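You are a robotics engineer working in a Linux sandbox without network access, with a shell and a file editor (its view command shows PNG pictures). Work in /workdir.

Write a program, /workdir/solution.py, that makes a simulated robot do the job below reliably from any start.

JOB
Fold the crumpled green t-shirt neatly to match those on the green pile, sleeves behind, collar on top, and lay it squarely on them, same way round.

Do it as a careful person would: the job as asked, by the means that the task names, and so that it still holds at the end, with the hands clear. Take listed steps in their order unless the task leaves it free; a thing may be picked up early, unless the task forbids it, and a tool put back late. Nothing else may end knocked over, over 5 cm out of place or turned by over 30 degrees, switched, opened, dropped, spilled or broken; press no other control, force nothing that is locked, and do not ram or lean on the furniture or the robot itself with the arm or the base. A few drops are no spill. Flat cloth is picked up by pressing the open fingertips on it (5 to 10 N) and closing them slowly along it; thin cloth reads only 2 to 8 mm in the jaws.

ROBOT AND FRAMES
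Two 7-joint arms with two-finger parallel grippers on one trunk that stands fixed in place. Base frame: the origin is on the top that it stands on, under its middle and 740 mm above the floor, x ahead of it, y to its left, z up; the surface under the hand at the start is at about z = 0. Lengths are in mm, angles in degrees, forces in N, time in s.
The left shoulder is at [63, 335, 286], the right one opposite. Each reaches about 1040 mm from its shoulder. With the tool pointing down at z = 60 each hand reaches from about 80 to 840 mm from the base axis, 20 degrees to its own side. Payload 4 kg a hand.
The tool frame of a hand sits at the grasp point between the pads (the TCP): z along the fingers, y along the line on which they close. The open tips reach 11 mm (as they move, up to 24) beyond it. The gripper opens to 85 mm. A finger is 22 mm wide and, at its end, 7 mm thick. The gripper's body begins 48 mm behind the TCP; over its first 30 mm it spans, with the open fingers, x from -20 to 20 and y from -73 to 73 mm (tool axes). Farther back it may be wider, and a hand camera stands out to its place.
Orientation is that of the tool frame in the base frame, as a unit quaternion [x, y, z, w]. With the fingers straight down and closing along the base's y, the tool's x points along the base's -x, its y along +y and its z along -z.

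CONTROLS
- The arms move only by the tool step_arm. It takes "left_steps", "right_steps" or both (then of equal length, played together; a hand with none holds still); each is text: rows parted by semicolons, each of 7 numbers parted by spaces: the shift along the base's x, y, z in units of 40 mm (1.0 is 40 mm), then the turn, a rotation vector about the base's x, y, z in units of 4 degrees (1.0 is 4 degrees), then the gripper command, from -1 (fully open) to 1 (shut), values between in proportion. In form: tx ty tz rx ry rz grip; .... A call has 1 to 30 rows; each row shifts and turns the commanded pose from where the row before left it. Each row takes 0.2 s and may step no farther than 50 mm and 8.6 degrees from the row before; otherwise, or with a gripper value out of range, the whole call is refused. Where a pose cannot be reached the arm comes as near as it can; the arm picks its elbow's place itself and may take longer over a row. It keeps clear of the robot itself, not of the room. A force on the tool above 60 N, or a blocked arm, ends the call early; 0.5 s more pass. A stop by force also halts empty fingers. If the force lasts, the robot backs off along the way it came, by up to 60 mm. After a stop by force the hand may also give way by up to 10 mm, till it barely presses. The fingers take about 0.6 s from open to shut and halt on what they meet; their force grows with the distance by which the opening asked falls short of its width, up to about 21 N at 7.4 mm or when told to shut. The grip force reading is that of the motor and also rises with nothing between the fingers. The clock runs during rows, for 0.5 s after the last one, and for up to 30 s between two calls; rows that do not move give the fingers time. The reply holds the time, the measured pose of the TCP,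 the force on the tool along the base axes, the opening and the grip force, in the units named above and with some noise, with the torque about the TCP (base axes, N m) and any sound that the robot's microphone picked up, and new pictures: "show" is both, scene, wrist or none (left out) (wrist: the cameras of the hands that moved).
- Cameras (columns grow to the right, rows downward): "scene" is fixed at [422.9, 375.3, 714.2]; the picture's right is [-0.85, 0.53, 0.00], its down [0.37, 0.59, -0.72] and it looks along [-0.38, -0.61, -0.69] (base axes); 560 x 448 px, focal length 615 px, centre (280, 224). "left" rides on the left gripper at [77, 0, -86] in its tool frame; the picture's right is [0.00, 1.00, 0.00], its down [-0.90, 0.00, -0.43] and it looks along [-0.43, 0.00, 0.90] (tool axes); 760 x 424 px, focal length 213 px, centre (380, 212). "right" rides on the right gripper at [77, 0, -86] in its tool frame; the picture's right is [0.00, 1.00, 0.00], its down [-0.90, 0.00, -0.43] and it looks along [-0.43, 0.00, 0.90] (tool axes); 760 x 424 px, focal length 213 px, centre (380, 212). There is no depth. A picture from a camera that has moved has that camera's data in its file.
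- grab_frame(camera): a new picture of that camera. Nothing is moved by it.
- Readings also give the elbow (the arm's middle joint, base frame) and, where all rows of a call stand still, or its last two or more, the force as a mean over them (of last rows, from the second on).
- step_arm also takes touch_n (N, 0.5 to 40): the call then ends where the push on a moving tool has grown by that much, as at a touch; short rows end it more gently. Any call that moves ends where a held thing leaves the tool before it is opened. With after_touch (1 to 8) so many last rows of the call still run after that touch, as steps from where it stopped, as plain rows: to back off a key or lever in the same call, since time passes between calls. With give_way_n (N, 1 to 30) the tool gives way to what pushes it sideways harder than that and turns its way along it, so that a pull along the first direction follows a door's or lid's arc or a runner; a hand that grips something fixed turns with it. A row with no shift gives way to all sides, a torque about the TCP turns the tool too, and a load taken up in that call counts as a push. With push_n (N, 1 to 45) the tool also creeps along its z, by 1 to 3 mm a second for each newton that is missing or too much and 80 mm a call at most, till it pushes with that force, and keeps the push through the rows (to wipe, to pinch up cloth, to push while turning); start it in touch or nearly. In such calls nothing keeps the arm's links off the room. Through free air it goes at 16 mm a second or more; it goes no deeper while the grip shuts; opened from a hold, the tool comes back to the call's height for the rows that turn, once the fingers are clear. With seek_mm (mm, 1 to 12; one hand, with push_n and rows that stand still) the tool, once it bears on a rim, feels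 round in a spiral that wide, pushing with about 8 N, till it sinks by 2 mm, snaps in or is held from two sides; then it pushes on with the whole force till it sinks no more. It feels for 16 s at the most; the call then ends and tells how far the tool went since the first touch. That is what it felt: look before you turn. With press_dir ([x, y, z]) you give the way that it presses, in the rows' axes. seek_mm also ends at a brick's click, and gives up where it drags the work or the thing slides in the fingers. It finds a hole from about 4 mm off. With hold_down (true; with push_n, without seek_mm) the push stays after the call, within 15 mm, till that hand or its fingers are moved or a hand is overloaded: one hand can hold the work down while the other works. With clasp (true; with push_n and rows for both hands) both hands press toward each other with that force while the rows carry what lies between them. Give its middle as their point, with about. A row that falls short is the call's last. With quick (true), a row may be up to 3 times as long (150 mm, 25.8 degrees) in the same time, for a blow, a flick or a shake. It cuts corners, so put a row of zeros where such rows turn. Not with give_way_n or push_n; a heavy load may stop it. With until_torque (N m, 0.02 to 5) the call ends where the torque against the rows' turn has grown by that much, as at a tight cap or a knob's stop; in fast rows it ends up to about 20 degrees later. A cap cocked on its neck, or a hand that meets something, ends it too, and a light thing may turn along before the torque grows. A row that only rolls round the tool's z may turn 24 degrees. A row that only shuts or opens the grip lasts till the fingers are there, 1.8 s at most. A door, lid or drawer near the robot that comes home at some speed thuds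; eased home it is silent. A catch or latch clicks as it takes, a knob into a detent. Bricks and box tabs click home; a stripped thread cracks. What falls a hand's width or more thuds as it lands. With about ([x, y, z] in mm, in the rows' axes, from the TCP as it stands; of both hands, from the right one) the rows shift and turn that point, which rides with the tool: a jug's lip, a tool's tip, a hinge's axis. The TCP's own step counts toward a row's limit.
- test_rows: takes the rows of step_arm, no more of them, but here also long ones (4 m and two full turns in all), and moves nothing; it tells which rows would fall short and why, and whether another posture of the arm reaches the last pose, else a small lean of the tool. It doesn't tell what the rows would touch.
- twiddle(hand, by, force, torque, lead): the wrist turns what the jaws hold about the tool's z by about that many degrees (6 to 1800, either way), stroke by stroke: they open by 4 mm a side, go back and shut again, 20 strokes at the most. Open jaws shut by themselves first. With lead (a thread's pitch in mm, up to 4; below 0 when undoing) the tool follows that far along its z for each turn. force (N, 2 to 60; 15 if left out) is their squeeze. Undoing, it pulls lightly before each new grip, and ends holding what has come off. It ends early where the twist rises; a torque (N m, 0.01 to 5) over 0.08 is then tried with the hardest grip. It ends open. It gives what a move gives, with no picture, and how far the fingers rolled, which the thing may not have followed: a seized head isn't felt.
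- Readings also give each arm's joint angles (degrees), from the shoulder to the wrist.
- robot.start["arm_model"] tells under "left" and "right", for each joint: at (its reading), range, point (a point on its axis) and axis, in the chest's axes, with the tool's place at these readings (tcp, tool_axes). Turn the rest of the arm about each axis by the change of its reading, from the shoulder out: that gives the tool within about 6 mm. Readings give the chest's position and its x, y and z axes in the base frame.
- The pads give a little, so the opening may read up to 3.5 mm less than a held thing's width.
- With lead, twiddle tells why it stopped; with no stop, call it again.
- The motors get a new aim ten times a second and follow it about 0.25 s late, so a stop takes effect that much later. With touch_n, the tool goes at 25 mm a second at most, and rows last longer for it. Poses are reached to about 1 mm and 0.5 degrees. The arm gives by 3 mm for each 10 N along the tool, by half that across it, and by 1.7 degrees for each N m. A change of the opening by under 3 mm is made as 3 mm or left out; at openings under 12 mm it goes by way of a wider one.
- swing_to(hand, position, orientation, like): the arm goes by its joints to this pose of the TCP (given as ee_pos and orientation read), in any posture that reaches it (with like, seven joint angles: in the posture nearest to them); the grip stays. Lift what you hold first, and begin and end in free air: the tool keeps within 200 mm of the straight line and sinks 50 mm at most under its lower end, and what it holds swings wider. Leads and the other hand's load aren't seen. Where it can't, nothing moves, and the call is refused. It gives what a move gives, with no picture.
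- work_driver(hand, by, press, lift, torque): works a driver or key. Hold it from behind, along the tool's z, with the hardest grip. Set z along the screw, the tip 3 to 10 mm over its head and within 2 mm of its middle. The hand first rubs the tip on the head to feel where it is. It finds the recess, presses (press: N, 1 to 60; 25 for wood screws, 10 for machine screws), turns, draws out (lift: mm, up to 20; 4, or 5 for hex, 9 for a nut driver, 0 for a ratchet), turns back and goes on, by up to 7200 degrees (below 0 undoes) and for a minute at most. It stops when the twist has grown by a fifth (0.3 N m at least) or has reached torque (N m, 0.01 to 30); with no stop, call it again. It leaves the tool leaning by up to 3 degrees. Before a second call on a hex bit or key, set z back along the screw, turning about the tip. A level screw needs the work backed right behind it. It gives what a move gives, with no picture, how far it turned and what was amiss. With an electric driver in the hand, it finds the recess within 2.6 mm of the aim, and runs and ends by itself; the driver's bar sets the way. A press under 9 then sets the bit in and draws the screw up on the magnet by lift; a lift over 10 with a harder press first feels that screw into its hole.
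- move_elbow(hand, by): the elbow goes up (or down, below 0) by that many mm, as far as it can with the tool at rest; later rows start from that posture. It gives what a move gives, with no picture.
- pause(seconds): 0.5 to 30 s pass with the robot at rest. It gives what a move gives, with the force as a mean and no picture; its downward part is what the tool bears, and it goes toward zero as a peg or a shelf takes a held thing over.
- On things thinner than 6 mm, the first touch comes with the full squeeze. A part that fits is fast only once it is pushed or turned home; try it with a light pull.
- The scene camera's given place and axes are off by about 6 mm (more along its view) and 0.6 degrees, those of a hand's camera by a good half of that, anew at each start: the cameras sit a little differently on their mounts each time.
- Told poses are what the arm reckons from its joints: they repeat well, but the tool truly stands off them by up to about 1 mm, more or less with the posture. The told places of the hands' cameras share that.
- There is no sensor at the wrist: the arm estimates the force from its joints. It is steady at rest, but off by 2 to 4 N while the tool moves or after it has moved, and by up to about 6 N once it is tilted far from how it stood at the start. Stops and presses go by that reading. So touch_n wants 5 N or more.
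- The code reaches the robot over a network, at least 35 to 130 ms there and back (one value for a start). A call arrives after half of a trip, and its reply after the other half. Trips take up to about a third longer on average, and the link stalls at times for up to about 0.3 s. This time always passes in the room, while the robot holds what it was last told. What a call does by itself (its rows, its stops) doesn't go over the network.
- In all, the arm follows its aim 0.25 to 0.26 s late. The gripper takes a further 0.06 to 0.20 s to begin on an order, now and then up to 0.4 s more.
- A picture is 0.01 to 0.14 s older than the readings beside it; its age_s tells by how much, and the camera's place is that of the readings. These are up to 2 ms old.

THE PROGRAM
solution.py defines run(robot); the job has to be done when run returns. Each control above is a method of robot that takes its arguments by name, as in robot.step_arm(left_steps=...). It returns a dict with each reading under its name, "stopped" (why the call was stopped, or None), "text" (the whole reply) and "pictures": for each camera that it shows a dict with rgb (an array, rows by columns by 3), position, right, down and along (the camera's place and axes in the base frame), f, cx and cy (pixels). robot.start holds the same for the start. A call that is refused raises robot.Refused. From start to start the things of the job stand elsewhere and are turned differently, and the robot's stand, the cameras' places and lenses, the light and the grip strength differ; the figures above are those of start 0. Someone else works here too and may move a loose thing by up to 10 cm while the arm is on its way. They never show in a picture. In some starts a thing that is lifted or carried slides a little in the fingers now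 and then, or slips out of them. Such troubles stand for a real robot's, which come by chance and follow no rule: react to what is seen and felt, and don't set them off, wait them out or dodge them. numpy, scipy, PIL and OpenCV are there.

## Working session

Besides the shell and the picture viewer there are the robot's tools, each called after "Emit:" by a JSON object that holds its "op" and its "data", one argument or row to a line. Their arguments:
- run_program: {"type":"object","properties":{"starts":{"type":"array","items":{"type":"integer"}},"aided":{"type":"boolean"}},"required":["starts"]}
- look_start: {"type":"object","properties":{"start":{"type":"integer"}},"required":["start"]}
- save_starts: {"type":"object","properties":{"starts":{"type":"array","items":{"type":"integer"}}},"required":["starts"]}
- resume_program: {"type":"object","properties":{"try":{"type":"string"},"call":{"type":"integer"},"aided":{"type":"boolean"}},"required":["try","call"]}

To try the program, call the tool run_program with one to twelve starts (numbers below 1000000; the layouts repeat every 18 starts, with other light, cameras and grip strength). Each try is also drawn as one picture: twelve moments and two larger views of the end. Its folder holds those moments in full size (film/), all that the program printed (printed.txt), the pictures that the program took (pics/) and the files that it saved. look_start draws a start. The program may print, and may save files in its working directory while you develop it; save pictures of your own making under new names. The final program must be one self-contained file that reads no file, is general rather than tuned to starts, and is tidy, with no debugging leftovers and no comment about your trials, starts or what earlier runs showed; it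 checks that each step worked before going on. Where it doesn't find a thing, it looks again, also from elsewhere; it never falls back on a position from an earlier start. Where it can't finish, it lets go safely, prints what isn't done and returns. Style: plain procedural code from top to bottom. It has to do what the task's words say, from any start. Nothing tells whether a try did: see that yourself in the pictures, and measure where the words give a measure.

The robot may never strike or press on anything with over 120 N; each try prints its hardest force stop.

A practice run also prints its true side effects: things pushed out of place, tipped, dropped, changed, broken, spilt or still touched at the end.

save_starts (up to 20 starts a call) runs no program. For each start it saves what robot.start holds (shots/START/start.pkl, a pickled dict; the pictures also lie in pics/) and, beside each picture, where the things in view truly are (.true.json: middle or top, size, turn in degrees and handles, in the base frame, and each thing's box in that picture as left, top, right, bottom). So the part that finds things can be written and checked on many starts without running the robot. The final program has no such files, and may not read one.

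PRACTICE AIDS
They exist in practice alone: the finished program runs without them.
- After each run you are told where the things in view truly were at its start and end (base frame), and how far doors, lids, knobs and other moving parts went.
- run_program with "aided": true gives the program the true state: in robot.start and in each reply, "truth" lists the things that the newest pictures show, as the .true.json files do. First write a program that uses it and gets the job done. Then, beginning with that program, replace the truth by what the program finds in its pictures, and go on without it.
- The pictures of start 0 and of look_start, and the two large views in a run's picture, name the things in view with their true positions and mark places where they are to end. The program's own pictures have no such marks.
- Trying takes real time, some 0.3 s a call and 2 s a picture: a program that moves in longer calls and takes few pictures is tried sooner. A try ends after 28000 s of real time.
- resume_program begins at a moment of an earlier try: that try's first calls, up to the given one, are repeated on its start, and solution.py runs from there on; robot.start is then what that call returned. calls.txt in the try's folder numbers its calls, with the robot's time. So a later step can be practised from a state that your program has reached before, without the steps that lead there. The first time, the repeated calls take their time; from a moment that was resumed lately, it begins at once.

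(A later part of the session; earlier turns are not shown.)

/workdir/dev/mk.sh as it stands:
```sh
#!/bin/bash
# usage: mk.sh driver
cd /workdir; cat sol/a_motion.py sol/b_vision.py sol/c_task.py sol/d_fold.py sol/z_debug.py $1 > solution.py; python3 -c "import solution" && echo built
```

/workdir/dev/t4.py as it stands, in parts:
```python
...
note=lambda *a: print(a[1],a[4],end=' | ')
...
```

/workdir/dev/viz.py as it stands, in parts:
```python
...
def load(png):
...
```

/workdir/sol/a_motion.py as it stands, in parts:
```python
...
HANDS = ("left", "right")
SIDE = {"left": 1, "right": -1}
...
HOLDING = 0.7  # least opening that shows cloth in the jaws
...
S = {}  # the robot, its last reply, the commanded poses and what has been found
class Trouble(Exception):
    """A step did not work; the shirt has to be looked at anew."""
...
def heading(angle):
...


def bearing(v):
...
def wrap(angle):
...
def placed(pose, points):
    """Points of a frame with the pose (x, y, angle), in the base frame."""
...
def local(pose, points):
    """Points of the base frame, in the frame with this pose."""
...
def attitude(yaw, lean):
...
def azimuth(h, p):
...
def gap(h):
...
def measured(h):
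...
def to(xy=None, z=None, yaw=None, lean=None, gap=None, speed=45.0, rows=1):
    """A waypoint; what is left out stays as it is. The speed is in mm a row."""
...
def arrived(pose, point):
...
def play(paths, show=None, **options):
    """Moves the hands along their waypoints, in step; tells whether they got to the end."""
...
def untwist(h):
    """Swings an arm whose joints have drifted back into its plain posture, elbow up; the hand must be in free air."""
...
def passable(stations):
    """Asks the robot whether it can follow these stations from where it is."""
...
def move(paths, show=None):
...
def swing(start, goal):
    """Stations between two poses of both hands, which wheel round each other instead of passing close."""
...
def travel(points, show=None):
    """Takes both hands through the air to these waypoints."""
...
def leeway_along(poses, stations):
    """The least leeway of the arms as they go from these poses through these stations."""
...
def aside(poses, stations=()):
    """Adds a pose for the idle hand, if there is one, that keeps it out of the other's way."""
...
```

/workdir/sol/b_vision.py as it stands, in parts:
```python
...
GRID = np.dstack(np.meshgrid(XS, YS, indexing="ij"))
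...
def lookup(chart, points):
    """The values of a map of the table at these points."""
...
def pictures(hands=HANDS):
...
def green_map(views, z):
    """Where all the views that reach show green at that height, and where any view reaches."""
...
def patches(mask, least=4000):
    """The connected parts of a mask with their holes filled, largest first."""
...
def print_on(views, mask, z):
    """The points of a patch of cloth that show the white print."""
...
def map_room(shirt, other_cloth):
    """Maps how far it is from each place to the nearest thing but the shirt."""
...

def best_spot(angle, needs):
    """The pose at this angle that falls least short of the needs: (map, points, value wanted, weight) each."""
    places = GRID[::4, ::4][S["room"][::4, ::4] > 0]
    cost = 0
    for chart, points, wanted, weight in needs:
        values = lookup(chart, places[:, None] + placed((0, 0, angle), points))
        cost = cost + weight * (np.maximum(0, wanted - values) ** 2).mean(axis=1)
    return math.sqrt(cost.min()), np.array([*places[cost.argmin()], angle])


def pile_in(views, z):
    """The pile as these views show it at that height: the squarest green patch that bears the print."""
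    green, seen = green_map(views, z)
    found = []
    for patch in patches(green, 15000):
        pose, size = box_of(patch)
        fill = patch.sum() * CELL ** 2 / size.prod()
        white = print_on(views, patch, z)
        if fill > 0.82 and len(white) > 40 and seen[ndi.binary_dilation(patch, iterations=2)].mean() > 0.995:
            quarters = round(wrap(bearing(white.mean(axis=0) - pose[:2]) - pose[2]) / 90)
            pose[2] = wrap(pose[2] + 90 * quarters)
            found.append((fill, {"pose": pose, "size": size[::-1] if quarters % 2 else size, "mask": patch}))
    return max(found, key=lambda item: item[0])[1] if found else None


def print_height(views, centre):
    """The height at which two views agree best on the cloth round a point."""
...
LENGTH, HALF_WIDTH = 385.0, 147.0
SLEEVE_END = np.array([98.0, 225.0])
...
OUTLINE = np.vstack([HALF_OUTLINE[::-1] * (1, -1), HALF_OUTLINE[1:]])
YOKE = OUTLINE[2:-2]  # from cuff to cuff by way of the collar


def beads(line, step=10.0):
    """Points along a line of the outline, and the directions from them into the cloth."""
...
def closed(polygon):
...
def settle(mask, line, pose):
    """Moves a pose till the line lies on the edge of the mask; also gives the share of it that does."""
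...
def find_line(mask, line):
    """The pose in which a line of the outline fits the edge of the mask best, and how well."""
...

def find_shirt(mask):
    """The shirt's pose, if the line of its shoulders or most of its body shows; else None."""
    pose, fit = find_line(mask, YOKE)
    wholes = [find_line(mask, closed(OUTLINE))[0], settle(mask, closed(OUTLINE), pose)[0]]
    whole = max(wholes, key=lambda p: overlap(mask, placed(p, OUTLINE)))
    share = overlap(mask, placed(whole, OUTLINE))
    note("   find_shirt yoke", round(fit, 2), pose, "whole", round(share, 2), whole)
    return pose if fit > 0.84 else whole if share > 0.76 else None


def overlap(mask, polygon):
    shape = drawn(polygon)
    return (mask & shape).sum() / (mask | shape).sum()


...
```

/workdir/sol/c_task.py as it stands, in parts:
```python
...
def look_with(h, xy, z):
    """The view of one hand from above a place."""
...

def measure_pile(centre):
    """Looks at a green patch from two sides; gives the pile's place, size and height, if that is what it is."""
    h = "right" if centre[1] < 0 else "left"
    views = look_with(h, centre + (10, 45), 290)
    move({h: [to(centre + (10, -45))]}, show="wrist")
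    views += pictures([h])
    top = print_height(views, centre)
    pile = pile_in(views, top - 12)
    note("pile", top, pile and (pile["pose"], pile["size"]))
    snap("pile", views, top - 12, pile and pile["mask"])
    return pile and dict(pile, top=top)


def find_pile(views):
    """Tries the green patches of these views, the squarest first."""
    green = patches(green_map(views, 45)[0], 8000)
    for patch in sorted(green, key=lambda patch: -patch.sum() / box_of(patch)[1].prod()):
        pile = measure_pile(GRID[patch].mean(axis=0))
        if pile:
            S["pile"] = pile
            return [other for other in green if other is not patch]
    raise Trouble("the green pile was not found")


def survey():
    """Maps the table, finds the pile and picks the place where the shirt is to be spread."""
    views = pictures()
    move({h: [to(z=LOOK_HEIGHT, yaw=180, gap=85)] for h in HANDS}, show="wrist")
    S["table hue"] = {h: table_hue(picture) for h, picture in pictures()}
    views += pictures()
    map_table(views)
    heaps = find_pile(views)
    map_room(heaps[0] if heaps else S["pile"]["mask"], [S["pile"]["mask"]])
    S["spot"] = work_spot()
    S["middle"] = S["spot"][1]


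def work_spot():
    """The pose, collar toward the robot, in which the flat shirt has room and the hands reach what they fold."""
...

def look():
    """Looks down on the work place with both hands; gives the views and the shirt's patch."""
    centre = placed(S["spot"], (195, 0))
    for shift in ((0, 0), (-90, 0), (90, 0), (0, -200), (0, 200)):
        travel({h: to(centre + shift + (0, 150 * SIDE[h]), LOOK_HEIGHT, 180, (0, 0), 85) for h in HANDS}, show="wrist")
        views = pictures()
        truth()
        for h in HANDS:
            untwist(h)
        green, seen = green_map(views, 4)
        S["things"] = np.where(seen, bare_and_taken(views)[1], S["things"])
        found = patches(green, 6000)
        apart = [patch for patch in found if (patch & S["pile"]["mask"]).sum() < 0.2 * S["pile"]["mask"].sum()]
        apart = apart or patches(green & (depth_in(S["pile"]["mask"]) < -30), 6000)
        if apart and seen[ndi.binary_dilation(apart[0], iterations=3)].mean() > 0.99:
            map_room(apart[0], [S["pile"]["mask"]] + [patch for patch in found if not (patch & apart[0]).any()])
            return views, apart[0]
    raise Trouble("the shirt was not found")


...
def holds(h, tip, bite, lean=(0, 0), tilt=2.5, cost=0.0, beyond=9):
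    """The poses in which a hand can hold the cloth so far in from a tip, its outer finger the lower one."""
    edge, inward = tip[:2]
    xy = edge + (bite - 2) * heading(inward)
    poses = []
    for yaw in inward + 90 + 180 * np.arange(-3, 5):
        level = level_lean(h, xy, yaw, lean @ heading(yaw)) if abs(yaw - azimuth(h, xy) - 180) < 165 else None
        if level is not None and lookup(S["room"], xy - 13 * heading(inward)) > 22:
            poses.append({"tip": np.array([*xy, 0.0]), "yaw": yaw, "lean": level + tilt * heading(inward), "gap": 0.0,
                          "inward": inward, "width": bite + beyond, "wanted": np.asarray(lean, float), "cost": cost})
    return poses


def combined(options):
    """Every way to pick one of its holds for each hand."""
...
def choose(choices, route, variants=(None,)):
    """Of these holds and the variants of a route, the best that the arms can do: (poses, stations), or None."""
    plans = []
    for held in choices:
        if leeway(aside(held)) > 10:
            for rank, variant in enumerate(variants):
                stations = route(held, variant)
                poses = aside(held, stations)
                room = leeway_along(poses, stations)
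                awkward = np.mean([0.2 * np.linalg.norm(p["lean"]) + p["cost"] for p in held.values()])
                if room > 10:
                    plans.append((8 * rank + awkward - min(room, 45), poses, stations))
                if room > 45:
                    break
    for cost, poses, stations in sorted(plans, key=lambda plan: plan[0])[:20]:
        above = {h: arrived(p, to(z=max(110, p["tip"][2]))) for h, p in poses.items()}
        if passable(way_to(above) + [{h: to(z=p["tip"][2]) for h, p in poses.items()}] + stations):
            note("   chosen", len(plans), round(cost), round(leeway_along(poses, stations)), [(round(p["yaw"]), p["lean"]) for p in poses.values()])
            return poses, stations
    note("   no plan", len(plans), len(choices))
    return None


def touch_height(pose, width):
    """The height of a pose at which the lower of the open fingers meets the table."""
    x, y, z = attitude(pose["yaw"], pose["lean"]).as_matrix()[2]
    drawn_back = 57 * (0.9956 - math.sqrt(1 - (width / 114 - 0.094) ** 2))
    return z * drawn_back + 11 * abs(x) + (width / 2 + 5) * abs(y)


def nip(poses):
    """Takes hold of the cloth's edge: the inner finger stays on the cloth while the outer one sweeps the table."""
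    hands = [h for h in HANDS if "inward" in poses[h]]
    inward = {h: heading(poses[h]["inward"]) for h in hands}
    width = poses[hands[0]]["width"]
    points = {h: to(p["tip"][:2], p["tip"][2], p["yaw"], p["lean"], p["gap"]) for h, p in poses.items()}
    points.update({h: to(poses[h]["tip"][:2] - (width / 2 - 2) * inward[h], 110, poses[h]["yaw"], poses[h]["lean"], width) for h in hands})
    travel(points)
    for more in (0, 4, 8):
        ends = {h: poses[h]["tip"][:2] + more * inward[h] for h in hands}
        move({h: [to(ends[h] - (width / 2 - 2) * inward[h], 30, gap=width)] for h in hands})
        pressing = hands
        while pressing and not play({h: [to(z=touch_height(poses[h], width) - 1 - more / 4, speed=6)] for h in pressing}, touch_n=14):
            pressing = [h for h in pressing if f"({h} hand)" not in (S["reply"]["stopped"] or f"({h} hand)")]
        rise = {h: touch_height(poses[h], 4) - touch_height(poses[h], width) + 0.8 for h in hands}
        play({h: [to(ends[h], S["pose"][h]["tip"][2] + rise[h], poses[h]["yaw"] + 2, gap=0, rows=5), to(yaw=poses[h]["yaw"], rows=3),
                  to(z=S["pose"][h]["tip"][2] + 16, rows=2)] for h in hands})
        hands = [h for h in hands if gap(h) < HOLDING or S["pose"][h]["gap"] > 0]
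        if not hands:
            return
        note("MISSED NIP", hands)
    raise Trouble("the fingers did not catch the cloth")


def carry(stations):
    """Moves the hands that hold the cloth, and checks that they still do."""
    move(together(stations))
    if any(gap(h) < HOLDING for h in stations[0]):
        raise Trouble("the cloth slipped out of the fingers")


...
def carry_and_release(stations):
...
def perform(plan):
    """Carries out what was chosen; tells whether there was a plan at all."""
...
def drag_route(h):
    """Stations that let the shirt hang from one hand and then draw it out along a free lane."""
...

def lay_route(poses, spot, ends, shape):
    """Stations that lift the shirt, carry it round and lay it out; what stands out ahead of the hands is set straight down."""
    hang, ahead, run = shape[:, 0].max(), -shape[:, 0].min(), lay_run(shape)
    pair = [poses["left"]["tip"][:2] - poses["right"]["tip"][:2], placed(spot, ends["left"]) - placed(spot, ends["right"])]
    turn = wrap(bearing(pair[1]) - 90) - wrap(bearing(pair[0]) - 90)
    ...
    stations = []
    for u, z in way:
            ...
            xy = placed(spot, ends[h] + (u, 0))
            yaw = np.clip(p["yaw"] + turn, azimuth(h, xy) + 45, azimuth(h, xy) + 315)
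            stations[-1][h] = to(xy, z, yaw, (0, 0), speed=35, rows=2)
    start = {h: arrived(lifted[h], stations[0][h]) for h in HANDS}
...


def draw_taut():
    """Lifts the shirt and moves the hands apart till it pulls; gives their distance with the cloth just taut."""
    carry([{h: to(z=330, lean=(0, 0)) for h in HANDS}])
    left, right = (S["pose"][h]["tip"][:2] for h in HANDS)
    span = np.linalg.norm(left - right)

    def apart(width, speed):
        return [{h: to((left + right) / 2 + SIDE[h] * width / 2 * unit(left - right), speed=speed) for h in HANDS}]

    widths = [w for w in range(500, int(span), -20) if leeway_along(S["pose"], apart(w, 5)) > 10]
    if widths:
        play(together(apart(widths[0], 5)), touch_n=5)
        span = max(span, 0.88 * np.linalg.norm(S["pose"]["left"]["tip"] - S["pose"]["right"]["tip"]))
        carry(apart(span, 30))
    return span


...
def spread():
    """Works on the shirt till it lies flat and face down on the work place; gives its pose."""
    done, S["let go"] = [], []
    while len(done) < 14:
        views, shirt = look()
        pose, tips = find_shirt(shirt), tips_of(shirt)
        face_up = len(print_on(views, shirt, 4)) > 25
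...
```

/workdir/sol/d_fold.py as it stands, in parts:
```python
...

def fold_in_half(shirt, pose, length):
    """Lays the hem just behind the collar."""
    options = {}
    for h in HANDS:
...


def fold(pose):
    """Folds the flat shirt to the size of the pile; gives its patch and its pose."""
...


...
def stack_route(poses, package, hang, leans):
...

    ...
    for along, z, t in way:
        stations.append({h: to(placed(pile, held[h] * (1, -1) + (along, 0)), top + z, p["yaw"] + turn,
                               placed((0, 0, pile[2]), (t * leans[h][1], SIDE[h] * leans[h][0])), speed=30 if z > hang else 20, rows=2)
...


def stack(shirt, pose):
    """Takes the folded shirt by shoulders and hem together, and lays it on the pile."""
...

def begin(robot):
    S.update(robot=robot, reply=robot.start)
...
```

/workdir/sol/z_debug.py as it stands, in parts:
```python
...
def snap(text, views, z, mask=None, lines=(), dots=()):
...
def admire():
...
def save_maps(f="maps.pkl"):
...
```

View /workdir/v/a.png

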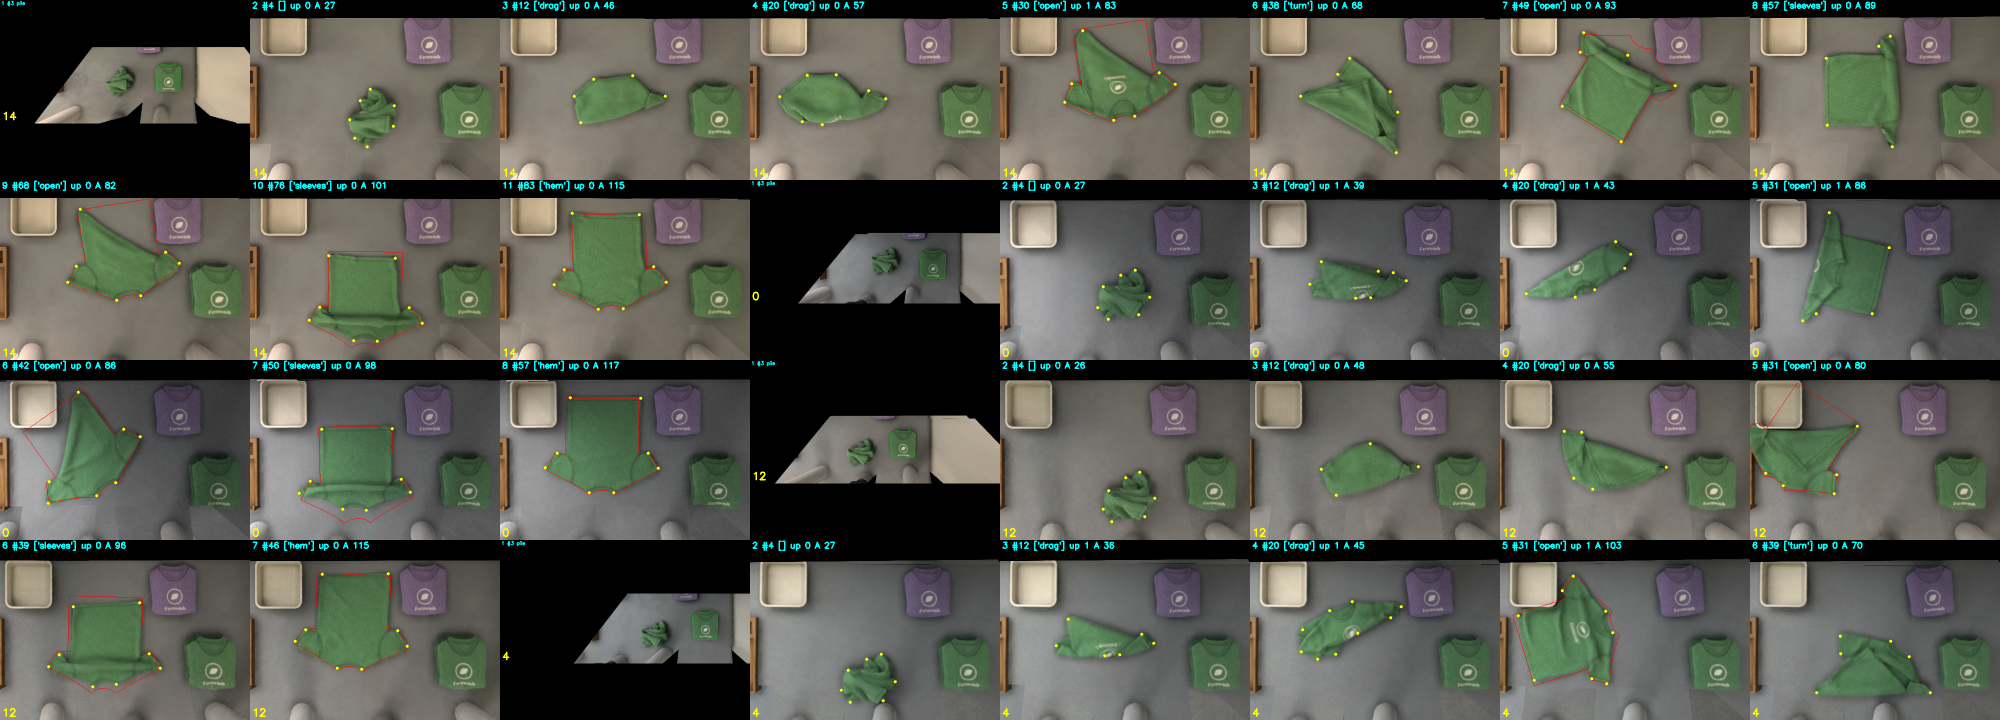

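```bash
cd /workdir; for r in runs/027*; do echo == $r; grep -E "SPREAD|lay_out [lr][a-z]* \[.*span|find_shirt|TROUBLE|flat" $r/log.txt | cut -c1-170; done
```

```text
== runs/027_start0
   find_shirt yoke 0.35 [361.2 -91.9 216.5] whole 0.23 [360.9 -89.7 216.2]
SPREAD [] None up False area 26652 []
   find_shirt yoke 0.53 [ 395.1 -163.8  148.2] whole 0.3 [ 271.1 -130.7   17.9]
SPREAD ['drag'] None up True area 38928 [3.6]
   find_shirt yoke 0.66 [295.5  15.2  23.4] whole 0.35 [288.4   6.4  21.6]
SPREAD ['drag'] None up True area 43056 [2.0]
lay_out right [412.  92. 255.] 22 span 414 409 [3.6, 2.8]
   find_shirt yoke 0.51 [ 466.2 -154.1  113.7] whole 0.7 [444.9 205.8 256.3]
SPREAD ['open'] None up True area 85536 [3.2, 2.8]
lay_out right [412.  92. 255.] 22 span 406 401 [2.4, 3.2]
   find_shirt yoke 1.0 [239.7 -76.8  35.2] whole 0.71 [240.  -78.5  36.1]
SPREAD ['open'] [239.7 -76.8  35.2] up False area 86228 [2.4, 3.2]
lay_out left [236. -60.   0.] 0 span 415 415 [2.4, 2.8]
   find_shirt yoke 0.69 [154.1 -54.7 355.9] whole 0.8 [107.5 -71.8   1.2]
SPREAD ['sleeves'] [107.5 -71.8   1.2] up False area 97760 [2.4, 2.8]
   find_shirt yoke 1.0 [220.9 -50.1   0. ] whole 0.95 [223.1 -51.2  -0.6]
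SPREAD ['hem'] [220.9 -50.1   0. ] up False area 116624 [2.0, 1.6]
flat? [222. 219.] 0.953 [223.  -51.2  -0.6] [228. -60.   0.]
== runs/027_start12
   find_shirt yoke 0.37 [265.5  75.2 220.6] whole 0.3 [  94.6 -120.7   90.7]
SPREAD [] None up False area 26484 []
   find_shirt yoke 0.56 [417.2  94.4 184.9] whole 0.4 [428.4  99.9 190.7]
SPREAD ['drag'] None up False area 48392 [2.6]
   find_shirt yoke 0.62 [230.5 107.7 356.4] whole 0.43 [232.3 145.3 350.9]
SPREAD ['drag'] None up False area 55264 [2.3]
lay_out right [484. 340. 180.] 28 span 399 426 [1.7, 2.6]
   find_shirt yoke 0.88 [266.2 445.2 326.3] whole 0.65 [263.  443.7 326.5]
SPREAD ['open'] [266.2 445.2 326.3] up False area 79640 [1.7, 2.6]
lay_out left [252. 124.   0.] 0 span 415 415 [2.0, 2.3]
   find_shirt yoke 0.65 [171.7 119.7   5. ] whole 0.81 [147.2 128.7  -1.4]
SPREAD ['sleeves'] [147.2 128.7  -1.4] up False area 96484 [2.0, 2.3]
   find_shirt yoke 1.0 [236.4 142.8  -2.5] whole 0.95 [236.  137.5  -1.4]
SPREAD ['hem'] [236.4 142.8  -2.5] up False area 114504 [2.3, 1.7]
flat? [227. 214.] 0.949 [236.  137.5  -1.4] [228. 124.   0.]
== runs/027_start14
   find_shirt yoke 0.37 [326.3  34.3 244.7] whole 0.23 [ 243.2 -210.6  112.7]
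SPREAD [] None up False area 26512 []
   find_shirt yoke 0.62 [457.  19. 185.] whole 0.38 [462.1  19.  188. ]
SPREAD ['drag'] None up False area 45508 [2.0]
   find_shirt yoke 0.66 [473.3 122.5 176.4] whole 0.47 [475.8 123.6 176.2]
SPREAD ['drag'] None up False area 56684 [2.5]
lay_out right [516. -52. 150.] 9 span 391 418 [2.5, 2.5]
   find_shirt yoke 0.99 [278.1 -37.2   8.2] whole 0.69 [277.4 -38.1   7.6]
SPREAD ['open'] [278.1 -37.2   8.2] up True area 83184 [2.5, 2.5]
lay_out left [268.  44. -30.] 34 span 410 410 [3.2, 2.0]
   find_shirt yoke 0.76 [ 361.3 -125.4  111.9] whole 0.55 [ 361.3 -124.7  110.9]
SPREAD ['turn'] None up False area 67952 [3.2, 2.0]
lay_out right [516. -60. 150.] 9 span 388 412 [2.5, 1.5]
   find_shirt yoke 0.56 [498.1 -84.8 121.9] whole 0.77 [ 591.6 -108.   148.7]
SPREAD ['open'] [ 591.6 -108.   148.7] up False area 92788 [2.5, 1.5]
lay_out right [396. -92.  90.] 28 span 415 415 [2.5, 2.5]
   find_shirt yoke 0.5 [502.  109.8 231.8] whole 0.74 [ 405.  -231.    91.6]
SPREAD ['sleeves'] None up False area 89056 [2.0, 2.0]
lay_out right [524. -52. 150.] 9 span 403 436 [2.0, 2.5]
   find_shirt yoke 1.0 [281.  -59.1   8.9] whole 0.67 [280.6 -58.8   8.8]
SPREAD ['open'] [281.  -59.1   8.9] up False area 81756 [2.0, 2.5]
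lay_out left [204.  -4.   0.] 0 span 415 415 [2.5, 2.5]
   find_shirt yoke 0.75 [107.6  -6.4  -4.1] whole 0.85 [87.4 -2.8 -0.7]
SPREAD ['sleeves'] [87.4 -2.8 -0.7] up False area 101404 [2.5, 2.5]
   find_shirt yoke 1.0 [237.6   9.7   1.7] whole 0.94 [237.4  13.9   1.4]
SPREAD ['hem'] [237.6   9.7   1.7] up False area 115052 [2.8, 2.0]
flat? [222. 224.] 0.939 [237.4  13.8   1.4] [236.  36.   0.]
== runs/027_start4
   find_shirt yoke 0.34 [ 266.1 -225.3  215.4] whole 0.31 [  77.  -404.1   85.1]
SPREAD [] None up False area 27252 []
   find_shirt yoke 0.46 [ 277.9 -167.3  349.3] whole 0.27 [ 275.7 -169.3  349.6]
SPREAD ['drag'] None up True area 35840 [2.4]
   find_shirt yoke 0.76 [ 500.1 -153.1  204.6] whole 0.34 [ 501.7 -152.1  204.3]
SPREAD ['drag'] None up True area 44576 [2.4]
lay_out right [ 404. -156.  105.] 46 span 406 407 [2.0, 2.4]
   find_shirt yoke 0.79 [ 429.3 -239.2  105.9] whole 0.87 [ 430.6 -254.9  107.2]
SPREAD ['open'] [ 430.6 -254.9  107.2] up True area 103484 [2.0, 2.4]
lay_out left [ 164. -284.    0.] 43 span 427 427 [3.2, 2.4]
   find_shirt yoke 0.76 [ 325.7 -397.2  142. ] whole 0.61 [ 325.9 -398.2  142.4]
SPREAD ['turn'] None up False area 69808 [3.2, 2.4]
TROUBLE a pose was out of reach
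```

```bash
cd /workdir; python3 - <<'E'
p='sol/c_task.py'; s=open(p).read()
def rep(a,b,cnt=1):
    global s
    assert s.count(a)>=1,a
    s=s.replace(a,b)
a=s.index("def measure_pile"); b=s.index("def find_pile")
s=s[:a]+'''def look_closely(centre):
    """Two views of a place from either side, and the height of the cloth there."""
    h = "right" if centre[1] < 0 else "left"
    views = look_with(h, centre + (10, 45), 290)
    move({h: [to(centre + (10, -45))]}, show="wrist")
    views += pictures([h])
    untwist(h)
    return views, print_height(views, centre)


def measure_pile(centre):
    """Looks closely at a green patch; gives the pile's place, size, height and print, if that is what it is."""
    views, top = look_closely(centre)
    pile = pile_in(views, top - 12)
    note("pile", top, pile and (pile["pose"], pile["size"]))
    snap("pile", views, top - 12, pile and pile["mask"])
    return pile and dict(pile, top=top, print=print_on(views, pile["mask"], top))


'''+s[b:]
a=s.index("    S[\"spot\"] = work_spot()"); b=s.index("def look():")
s=s[:a]+'''    pick_spot()


def pick_spot():
    """Picks the pose, collar toward the robot, in which the flat shirt has room and the hands reach what they fold."""
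    needs = [(S["room"], beads(closed(OUTLINE), 30)[0], 60, 6), (GRID[..., 0], [(0, 0)], 240, 0.3)]
    for h in HANDS:
        needs.append((S["low"][h], np.array([(20, 62), (118, 217), (360, 147), (LENGTH, 62)]) * (1, SIDE[h]), 5, 2))
    cost, spot = min((best_spot(angle, needs) for angle in (0, -4, 4, -8, 8)), key=lambda spot: spot[0] + abs(spot[1][2]))
    if "spot" not in S or shortfall(S["spot"][None, :2], S["spot"][2], needs)[0] > cost + 15:
        note("spot", spot, round(cost))
        S["spot"], S["middle"] = spot, spot[1]


'''+s[b:]
rep('lookup(S["room"], xy - 13 * heading(inward)) > 22','lookup(S["room"], xy - 13 * heading(inward)) > 38')
a=s.index("def touch_height"); b=s.index("def carry(")
s=s[:a]+'''def touch_height(pose, width):
    """The height of a pose at which the lower of the open fingers meets what the cloth lies on."""
    x, y, z = attitude(pose["yaw"], pose["lean"]).as_matrix()[2]
    drawn_back = 57 * (0.9956 - math.sqrt(1 - (width / 114 - 0.094) ** 2))
    return pose["tip"][2] + z * drawn_back + 11 * abs(x) + (width / 2 + 5) * abs(y)


def nip(poses):
    """Takes hold of the cloth's edge: the inner finger stays on the cloth while the outer one sweeps toward it."""
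    hands = [h for h in HANDS if "inward" in poses[h]]
    inward = {h: heading(poses[h]["inward"]) for h in hands}
    width, floor = poses[hands[0]]["width"], poses[hands[0]]["tip"][2]
    points = {h: to(p["tip"][:2], p["tip"][2], p["yaw"], p["lean"], p["gap"]) for h, p in poses.items()}
    points.update({h: to(poses[h]["tip"][:2] - (width / 2 - 2) * inward[h], floor + 110, poses[h]["yaw"], poses[h]["lean"], width) for h in hands})
    travel(points)
    for more in (0, 4, 8):
        ends = {h: poses[h]["tip"][:2] + more * inward[h] for h in hands}
        move({h: [to(ends[h] - (width / 2 - 2) * inward[h], floor + 32, gap=width)] for h in hands})
        pressing = hands
        while pressing and not play({h: [to(z=touch_height(poses[h], width) - 1 - more / 4, speed=6)] for h in pressing}, touch_n=14):
            pressing = [h for h in pressing if f"({h} hand)" not in (S["reply"]["stopped"] or f"({h} hand)")]
        rise = {h: touch_height(poses[h], 4) - touch_height(poses[h], width) + 0.8 for h in hands}
        play({h: [to(ends[h], S["pose"][h]["tip"][2] + rise[h], poses[h]["yaw"] + 2, gap=0, rows=5), to(yaw=poses[h]["yaw"], rows=3),
                  to(z=S["pose"][h]["tip"][2] + 16, rows=2)] for h in hands})
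        hands = [h for h in hands if not holding(h)]
        if not hands:
            return
        note("MISSED NIP", hands)
    raise Trouble("the fingers did not catch the cloth")


def holding(h):
    return S["pose"][h]["gap"] == 0 and gap(h) >= HOLDING


'''+s[b:]
rep("    if any(gap(h) < HOLDING for h in stations[0]):","    if not all(holding(h) for h in stations[0]):")
rep("above = {h: arrived(p, to(z=max(110, p[\"tip\"][2]))) for h, p in poses.items()}","above = {h: arrived(p, to(z=p[\"tip\"][2] + 110 * (\"inward\" in p))) for h, p in poses.items()}")
a=s.index("def draw_taut"); b=s.index("    def apart(width")
s=s[:a]+'''def draw_taut():
    """Lifts the shirt over the work place and parts the hands till it pulls; gives their distance with it just taut."""
    carry([{h: to(z=380, lean=(0, 0)) for h in HANDS}])
    line = S["pose"]["left"]["tip"][:2] - S["pose"]["right"]["tip"][:2]
    span, goal = np.linalg.norm(line), {}
    for h in HANDS:
        xy = placed(S["spot"], (170, SIDE[h] * span / 2))
        goal[h] = arrived(S["pose"][h], to(xy, yaw=untwisted(h, xy, S["pose"][h]["yaw"] - wrap(bearing(line) - 90))))
    stations = swing(S["pose"], goal)
    if leeway_along(S["pose"], stations) > 10 and passable(stations):
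        carry(stations)
    left, right = (S["pose"][h]["tip"][:2] for h in HANDS)

'''+s[b:]
rep('''            yaw = np.clip(p["yaw"] + turn, azimuth(h, xy) + 45, azimuth(h, xy) + 315)
            stations[-1][h] = to(xy, z, yaw, (0, 0), speed=35, rows=2)''','''            stations[-1][h] = to(xy, z, untwisted(h, xy, p["yaw"] + turn), (0, 0), speed=35, rows=2)''')
rep('''def lay_route(poses''','''def untwisted(h, xy, yaw):
    """The nearest yaw that keeps the wrist well off its stops at this place."""
    return np.clip(yaw, azimuth(h, xy) + 45, azimuth(h, xy) + 315)


def lay_route(poses''')
rep('''    while len(done) < 14:
        views, shirt = look()
''','''    while len(done) < 16:
        views, shirt = look()
        pick_spot()
''')
open(p,'w').write(s)

p='sol/b_vision.py'; s=open(p).read()
a=s.index("def best_spot"); b=s.index("def pile_in")
s=s[:a]+'''def shortfall(places, angle, needs):
    """How far short these places fall, at this angle, of the needs: (map, points, value wanted, weight) each."""
    cost = 0
    for chart, points, wanted, weight in needs:
        values = lookup(chart, places[:, None] + placed((0, 0, angle), points))
        cost = cost + weight * (np.maximum(0, wanted - values) ** 2).mean(axis=1)
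    return np.sqrt(cost)


def best_spot(angle, needs):
    """The least shortfall at this angle, and the pose that has it."""
    places = GRID[::4, ::4][S["room"][::4, ::4] > 0]
    cost = shortfall(places, angle, needs)
    return cost.min(), np.array([*places[cost.argmin()], angle])


'''+s[b:]
rep('''YOKE = OUTLINE[2:-2]  # from cuff to cuff by way of the collar
''','''YOKE = OUTLINE[2:-2]  # from cuff to cuff by way of the collar
YOKE_FOLDED = np.c_[OUTLINE[:, 0].clip(SLEEVE_END[0] - 15), OUTLINE[:, 1]]
''')
a=s.index("def find_shirt"); b=s.index("def overlap")
s=s[:a]+'''def find_shirt(mask):
    """The shirt's pose, if the line of its shoulders or most of its body shows; else None."""
    pose, fit = find_line(mask, YOKE)
    if fit > 0.84:
        note("   find_shirt yoke", round(fit, 2), pose)
        return pose
    fits = [(outline, find_line(mask, closed(outline))[0]) for outline in (OUTLINE, YOKE_FOLDED)]
    fits.append((OUTLINE, settle(mask, closed(OUTLINE), pose)[0]))
    note("   find_shirt", round(fit, 2), [(round(overlap(mask, placed(p, o)), 2), p) for o, p in fits])
    share, pose = max(((overlap(mask, placed(pose, outline)), pose) for outline, pose in fits), key=lambda item: item[0])
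    return pose if share > 0.77 else None


'''+s[b:]
open(p,'w').write(s)

p='sol/d_fold.py'; s=open(p).read()
rep("held[h] * (1, -1) + (along, 0)), top + z","held[h] * (1, -1) + (along + 11, 0)), top + z")
rep('''    fold_in_half(shirt, pose, length)
    return check''','''    fold_in_half(shirt, pose, length)
    find_pile_again()
    return check''')
rep('''def fold(pose):''','''def find_pile_again():
    """Measures the pile anew, since it may have been moved."""
    pile = measure_pile(S["pile"]["pose"][:2])
    if pile:
        S["pile"] = pile
    else:
        look()
        find_pile(pictures())


def fold(pose):''')
a=s.index("def begin")
s=s[:a]+'''def inspect():
    """Checks that the shirt lies on the pile, within its edges, with the print where the pile has it."""
    pile = S["pile"]
    views, top = look_closely(pile["pose"][:2])
    green = green_map(views, top - 14)[0]
    patch = max(patches(green) or [green], key=lambda patch: (patch & pile["mask"]).sum())
    white = print_on(views, patch, top)
    snap("end", views, top - 14, patch, [placed(pile["pose"], np.array([(1, 1), (1, -1), (-1, -1), (-1, 1), (1, 1)]) * pile["size"] / 2)])
    if not 8 < top - pile["top"] < 45 or len(white) < 0.5 * len(pile["print"]):
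        note("INSPECT", top, pile["top"], len(white), len(pile["print"]))
        raise Trouble("the shirt does not lie face up on the pile")
    overhang = (abs(local(pile["pose"], GRID[patch])) - pile["size"] / 2).max()
    shift = local(pile["pose"], white.mean(axis=0)) - local(pile["pose"], pile["print"].mean(axis=0))
    note("INSPECT", top, pile["top"], len(white), len(pile["print"]), "overhang", round(overhang), "shift", shift)
    if overhang > 22 or abs(shift).max() > 28:
        raise Trouble("the shirt does not lie squarely on the pile")


# ---------------------------------------------------------------- the job

def put_down():
    """Lets go of the shirt, if it is held: where it is if that is low over the table, else on a free lane."""
    high = [h for h in HANDS if holding(h) and S["pose"][h]["tip"][2] > 45]
    high = sorted(high, key=lambda h: abs(S["pose"][h]["tip"][1] - S["middle"]))[:1]
    free = [h for h in HANDS if h not in high]
    play({h: [to(gap=max(30, S["pose"][h]["gap"]), rows=4), to(z=max(S["pose"][h]["tip"][2], 180))] for h in free})
    for h in free:
        untwist(h)
    for h in high:
        stations = drag_route(h)[1:]
        poses = aside({h: arrived(S["pose"][h], stations[0][h])}, stations)
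        move({h: [to(z=max(S["pose"][h]["tip"][2], 300))]})
        travel({k: to(p["tip"][:2], p["tip"][2], p["yaw"], p["lean"], p["gap"]) for k, p in poses.items()})
        carry_and_release(stations)


def take_off_pile():
    """Pinches up a shirt that lies badly on the pile, and draws it out on the table."""
    pile = S["pile"]
    h = "right" if pile["pose"][1] < 0 else "left"
    stations = drag_route(h)
    stations[0] = {h: to(z=400)}
    map_room(pile["mask"], [])
    choices = [dict(hold, tip=hold["tip"] + (0, 0, pile["top"] + 4)) for turn in (0, 90, 180, 270)
               for hold in holds(h, (pile["pose"][:2], pile["pose"][2] + turn), 30, tilt=0)]
    perform(choose(combined({h: choices}), lambda held, _: stations))


def fetch():
    """Makes sure that the shirt lies on the table."""
    try:
        look()
    except Trouble:
        take_off_pile()


def begin(robot):
    S.update(robot=robot, reply=robot.start)
    S["pose"] = {h: dict(measured(h), gap=gap(h)) for h in HANDS}
    S["middle"] = np.mean([S["pose"][h]["tip"][1] for h in HANDS])


def run(robot):
    begin(robot)
    for attempt in range(8):
        try:
            if attempt:
                put_down()
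            if "spot" in S:
                fetch()
            else:
                survey()
            stack(*fold(spread()))
            inspect()
            print("The shirt is folded and lies on the pile.")
            return
        except (Trouble, robot.Refused) as trouble:
            note("TROUBLE", trouble)
            print("Starting over:", trouble)
    try:
        put_down()
    except (Trouble, robot.Refused):
        play({h: [to(gap=85, rows=4)] for h in HANDS})
    print("Not done: the shirt is not folded on the pile.")
'''
open(p,'w').write(s)
E
cat > dev/g1.py <<'E'
job = run
def run(robot):
    job(robot)
    save_maps()
    admire()
E
dev/mk.sh dev/g1.py; cat dev/t4.py | head -30; cat dev/viz.py
```

```text
built
import sys; sys.path.insert(0,'dev')
from viz import *
for f in ('a_motion','b_vision','c_task'): exec(open(f'sol/{f}.py').read())
note=lambda *a: print(a[1],a[4],end=' | ')
import time
ims=[]
for r in sys.argv[1:]:
    fs=sorted(glob.glob(f'runs/{r}/pics/*_left.png'))
    S['table hue']={h:table_hue(load(fs[1].replace('left',h))) for h in HANDS}
    for f in [f for f in fs[3:] if os.path.exists(f.replace('left','right'))]:
        views=[(h,load(f.replace('left',h))) for h in HANDS]
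        g,_=green_map(views,4); c=(views[0][1]['position']+views[1][1]['position'])[:2]/2
        P=patches(g,6000)
        if not P: continue
        m=min(P,key=lambda p: abs(GRID[p].mean(0)[1]-c[1]))
        t=time.time(); pose=find_shirt(m); tips=tips_of(m); print(f[5:],pose is not None,round(time.time()-t,1))
        im=np.zeros(GRID.shape[:2]+(3,),np.uint8); im[m]=(0,140,0)
        px=lambda P: np.rint((np.asarray(P)-GRID[0,0])[...,::-1]/CELL).astype(np.int32)
        if pose is not None: cv2.polylines(im,[px(placed(pose,OUTLINE))],True,(0,0,255))
        for p,a,b in tips:
            cv2.line(im,tuple(map(int,px(p))),tuple(map(int,px(p+30*heading(a)))),(0,255,255) if b<.05 else (255,0,255),2)
        j=int((c[1]-YS[0])/2); ims.append(im[20:330,j-190:j+190][::-1,::-1].copy())
sheet(ims,7,'v/a.png',1600)
import sys, json, glob, os, pickle, numpy as np, cv2
def load(png):
    p=json.load(open(png[:-4]+'.json')) if os.path.exists(png[:-4]+'.json') else json.load(open(os.path.dirname(png)+'/000_scene.json'))
    p={k:(np.array(v) if isinstance(v,list) else v) for k,v in p.items()}
    p['rgb']=cv2.imread(png)[:,:,::-1].copy(); return p
def ortho(p,z=0,x0=-20,x1=760,y0=-750,y1=650,res=1.0):
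    X,Y=np.meshgrid(np.arange(x1,x0,-res),np.arange(y1,y0,-res),indexing='ij')
    d=np.dstack([X,Y,np.full_like(X,z)])-p['position']
    w=d@p['along']; w=np.where(w>1,w,1e-3)
    u=p['cx']+p['f']*(d@p['right'])/w; v=p['cy']+p['f']*(d@p['down'])/w
    im=cv2.remap(p['rgb'],u.astype(np.float32)-.5,v.astype(np.float32)-.5,cv2.INTER_CUBIC)
    im=im[:,:,::-1].copy()
    for x in range(int(np.ceil(x0/100))*100,int(x1),100):
        r=int((x1-x)/res); cv2.putText(im,str(x),(0,r),0,.4,(0,255,255))
        for y in range(int(np.ceil(y0/100))*100,int(y1),100):
            c=int((y1-y)/res); cv2.drawMarker(im,(c,r),(0,255,255),cv2.MARKER_CROSS,5)
    for y in range(int(np.ceil(y0/100))*100,int(y1),100):
        cv2.putText(im,str(y),(int((y1-y)/res),12),0,.4,(0,255,255))
    return im
def sheet(ims,cols,out,w=None):
    H=max(i.shape[0] for i in ims);W=max(i.shape[1] for i in ims)
    ims=[cv2.copyMakeBorder(i,0,H-i.shape[0],0,W-i.shape[1],0) for i in ims]
    while len(ims)%cols: ims.append(np.zeros_like(ims[0]))
    M=np.vstack([np.hstack(ims[i:i+cols]) for i in range(0,len(ims),cols)])
    if w and M.shape[1]>w: M=cv2.resize(M,None,fx=w/M.shape[1],fy=w/M.shape[1],interpolation=cv2.INTER_AREA)
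    cv2.imwrite(out,M)
if __name__=='__main__':
    run=sys.argv[1]; cols=int(sys.argv[2]); ims=[]
    for a in sys.argv[3:]:
        o=a.startswith('o')
        for f in sorted(glob.glob(f'{run}/pics/{a[1:] if o else a}.png')):
            im=ortho(load(f),x0=40,x1=720,y0=-520,y1=380,res=1.25) if o else cv2.imread(f)
            cv2.putText(im,os.path.basename(f),(40,30),0,.6,(0,0,255),2); ims.append(im)
    sheet(ims,cols,'v/a.png',1600)
```

```bash
cd /workdir; sed -i "s/^note=lambda.*/note=lambda *a: print([x[0] for x in a[2]] if len(a)==3 and isinstance(a[2],list) else a[:2],end=' | ')/" dev/t4.py; python3 dev/t4.py 027_start0 027_start14 027_start4 027_start12 024_start0 024_start14 024_start4 2>&1 | tail -50; python3 - <<'E'
import sys; sys.path.insert(0,'dev')
from viz import *
import solution as M
from solution import *
M.note=print
S.update(pickle.load(open('cache/0.pkl','rb')))
pile=S['pile']; print(pile['pose'],pile['size'],pile['top'])
fs=sorted(glob.glob('runs/027_start0/pics/*_right.png')); print(fs[:5])
v=[('right',load(f)) for f in fs[2:4]]
w=print_on(v,pile['mask'],pile['top']); print(len(w),local(pile['pose'],w.mean(0)), np.ptp(w,axis=0))
v=[('right',load('runs/041_start0/pics/141_right.png'))]
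for z in (70,80,90):
  g=patches(green_map(v,z-14)[0])[0]
  w=print_on(v,g,z); print(z,len(w),local(pile['pose'],w.mean(0)), np.ptp(w,axis=0), local(pile['pose'],GRID[g]).min(0),local(pile['pose'],GRID[g]).max(0))
E
```

```text
[np.float64(0.23), np.float64(0.28), np.float64(0.23)] | 027_start0/pics/005_left.png False 1.0
[np.float64(0.3), np.float64(0.38), np.float64(0.27)] | 027_start0/pics/018_left.png False 1.1
[np.float64(0.35), np.float64(0.41), np.float64(0.35)] | 027_start0/pics/030_left.png False 1.1
[np.float64(0.7), np.float64(0.85), np.float64(0.64)] | 027_start0/pics/046_left.png True 1.2
('   find_shirt yoke', np.float64(1.0)) | 027_start0/pics/062_left.png True 0.4
[np.float64(0.8), np.float64(0.89), np.float64(0.79)] | 027_start0/pics/074_left.png True 1.1
('   find_shirt yoke', np.float64(1.0)) | 027_start0/pics/083_left.png True 0.5
[np.float64(0.23), np.float64(0.28), np.float64(0.22)] | 027_start14/pics/005_left.png False 1.0
[np.float64(0.35), np.float64(0.46), np.float64(0.38)] | 027_start14/pics/018_left.png False 1.0
[np.float64(0.47), np.float64(0.56), np.float64(0.47)] | 027_start14/pics/030_left.png False 1.1
('   find_shirt yoke', np.float64(0.99)) | 027_start14/pics/045_left.png True 0.4
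[np.float64(0.55), np.float64(0.64), np.float64(0.55)] | 027_start14/pics/057_left.png False 1.1
[np.float64(0.77), np.float64(0.9), np.float64(0.68)] | 027_start14/pics/073_left.png True 1.2
[np.float64(0.74), np.float64(0.89), np.float64(0.67)] | 027_start14/pics/084_left.png True 1.1
('   find_shirt yoke', np.float64(1.0)) | 027_start14/pics/099_left.png True 0.4
[np.float64(0.84), np.float64(0.87), np.float64(0.85)] | 027_start14/pics/109_left.png True 1.2
('   find_shirt yoke', np.float64(1.0)) | 027_start14/pics/118_left.png True 0.4
[np.float64(0.31), np.float64(0.34), np.float64(0.3)] | 027_start4/pics/005_left.png False 1.0
[np.float64(0.26), np.float64(0.36), np.float64(0.27)] | 027_start4/pics/017_left.png False 1.0
[np.float64(0.34), np.float64(0.41), np.float64(0.34)] | 027_start4/pics/029_left.png False 1.0
[np.float64(0.87), np.float64(0.86), np.float64(0.87)] | 027_start4/pics/046_left.png True 1.1
[np.float64(0.61), np.float64(0.67), np.float64(0.61)] | 027_start4/pics/058_left.png False 1.0
[np.float64(0.3), np.float64(0.33), np.float64(0.28)] | 027_start12/pics/005_left.png False 1.1
[np.float64(0.37), np.float64(0.48), np.float64(0.4)] | 027_start12/pics/017_left.png False 1.1
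[np.float64(0.43), np.float64(0.51), np.float64(0.43)] | 027_start12/pics/029_left.png False 1.1
('   find_shirt yoke', np.float64(0.88)) | 027_start12/pics/045_left.png True 0.4
[np.float64(0.78), np.float64(0.87), np.float64(0.81)] | 027_start12/pics/057_left.png True 1.2
('   find_shirt yoke', np.float64(1.0)) | 027_start12/pics/067_left.png True 0.4
[np.float64(0.23), np.float64(0.27), np.float64(0.23)] | 024_start0/pics/005_left.png False 1.1
[np.float64(0.42), np.float64(0.47), np.float64(0.41)] | 024_start0/pics/017_left.png False 1.1
[np.float64(0.28), np.float64(0.42), np.float64(0.35)] | 024_start0/pics/028_left.png False 1.1
[np.float64(0.47), np.float64(0.55), np.float64(0.41)] | 024_start0/pics/039_left.png False 1.1
[np.float64(0.31), np.float64(0.33), np.float64(0.31)] | 024_start0/pics/050_left.png False 1.0
[np.float64(0.39), np.float64(0.44), np.float64(0.35)] | 024_start0/pics/061_left.png False 1.1
[np.float64(0.84), np.float64(0.9), np.float64(0.84)] | 024_start0/pics/072_left.png True 1.1
('   find_shirt yoke', np.float64(0.93)) | 024_start0/pics/083_left.png True 0.4
[np.float64(0.23), np.float64(0.26), np.float64(0.22)] | 024_start14/pics/005_left.png False 1.0
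[np.float64(0.41), np.float64(0.48), np.float64(0.41)] | 024_start14/pics/017_left.png False 1.1
[np.float64(0.34), np.float64(0.46), np.float64(0.28)] | 024_start14/pics/029_left.png False 1.1
[np.float64(0.33), np.float64(0.4), np.float64(0.33)] | 024_start14/pics/040_left.png False 1.1
[np.float64(0.59), np.float64(0.59), np.float64(0.45)] | 024_start14/pics/051_left.png False 1.2
[np.float64(0.32), np.float64(0.4), np.float64(0.32)] | 024_start14/pics/062_left.png False 1.1
[np.float64(0.45), np.float64(0.52), np.float64(0.44)] | 024_start14/pics/073_left.png False 1.2
[np.float64(0.37), np.float64(0.44), np.float64(0.37)] | 024_start14/pics/083_left.png False 1.1
[np.float64(0.43), np.float64(0.53), np.float64(0.42)] | 024_start14/pics/093_left.png False 1.2
[np.float64(0.41), np.float64(0.48), np.float64(0.41)] | 024_start14/pics/103_left.png False 1.1
[np.float64(0.33), np.float64(0.34), np.float64(0.33)] | 024_start4/pics/005_left.png False 1.0
[np.float64(0.34), np.float64(0.41), np.float64(0.31)] | 024_start4/pics/025_left.png False 1.1
[np.float64(0.43), np.float64(0.47), np.float64(0.42)] | 024_start4/pics/037_left.png False 1.1
('   find_shirt yoke', np.float64(0.91)) | 024_start4/pics/048_left.png True 0.4
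[ 284.44455935 -485.73051412 -178.        ] [196.32600356 178.86997146] 54
['runs/027_start0/pics/000_right.png', 'runs/027_start0/pics/001_right.png', 'runs/027_start0/pics/003_right.png', 'runs/027_start0/pics/004_right.png', 'runs/027_start0/pics/005_right.png']
521 [40.68986319  0.48888342] [80. 76.]
70 562 [33.68442361 -0.54698616] [88. 84.] [-115.93884628  -87.41338999] [ 91.72504876 101.4492714 ]
80 519 [28.51699876 -0.07839193] [84. 82.] [-115.93884628  -84.57702041] [85.58910581 97.87050205]
90 482 [25.14362978  0.0932875 ] [80. 78.] [-114.07966261  -81.13784905] [79.45316287 94.15213472]
```

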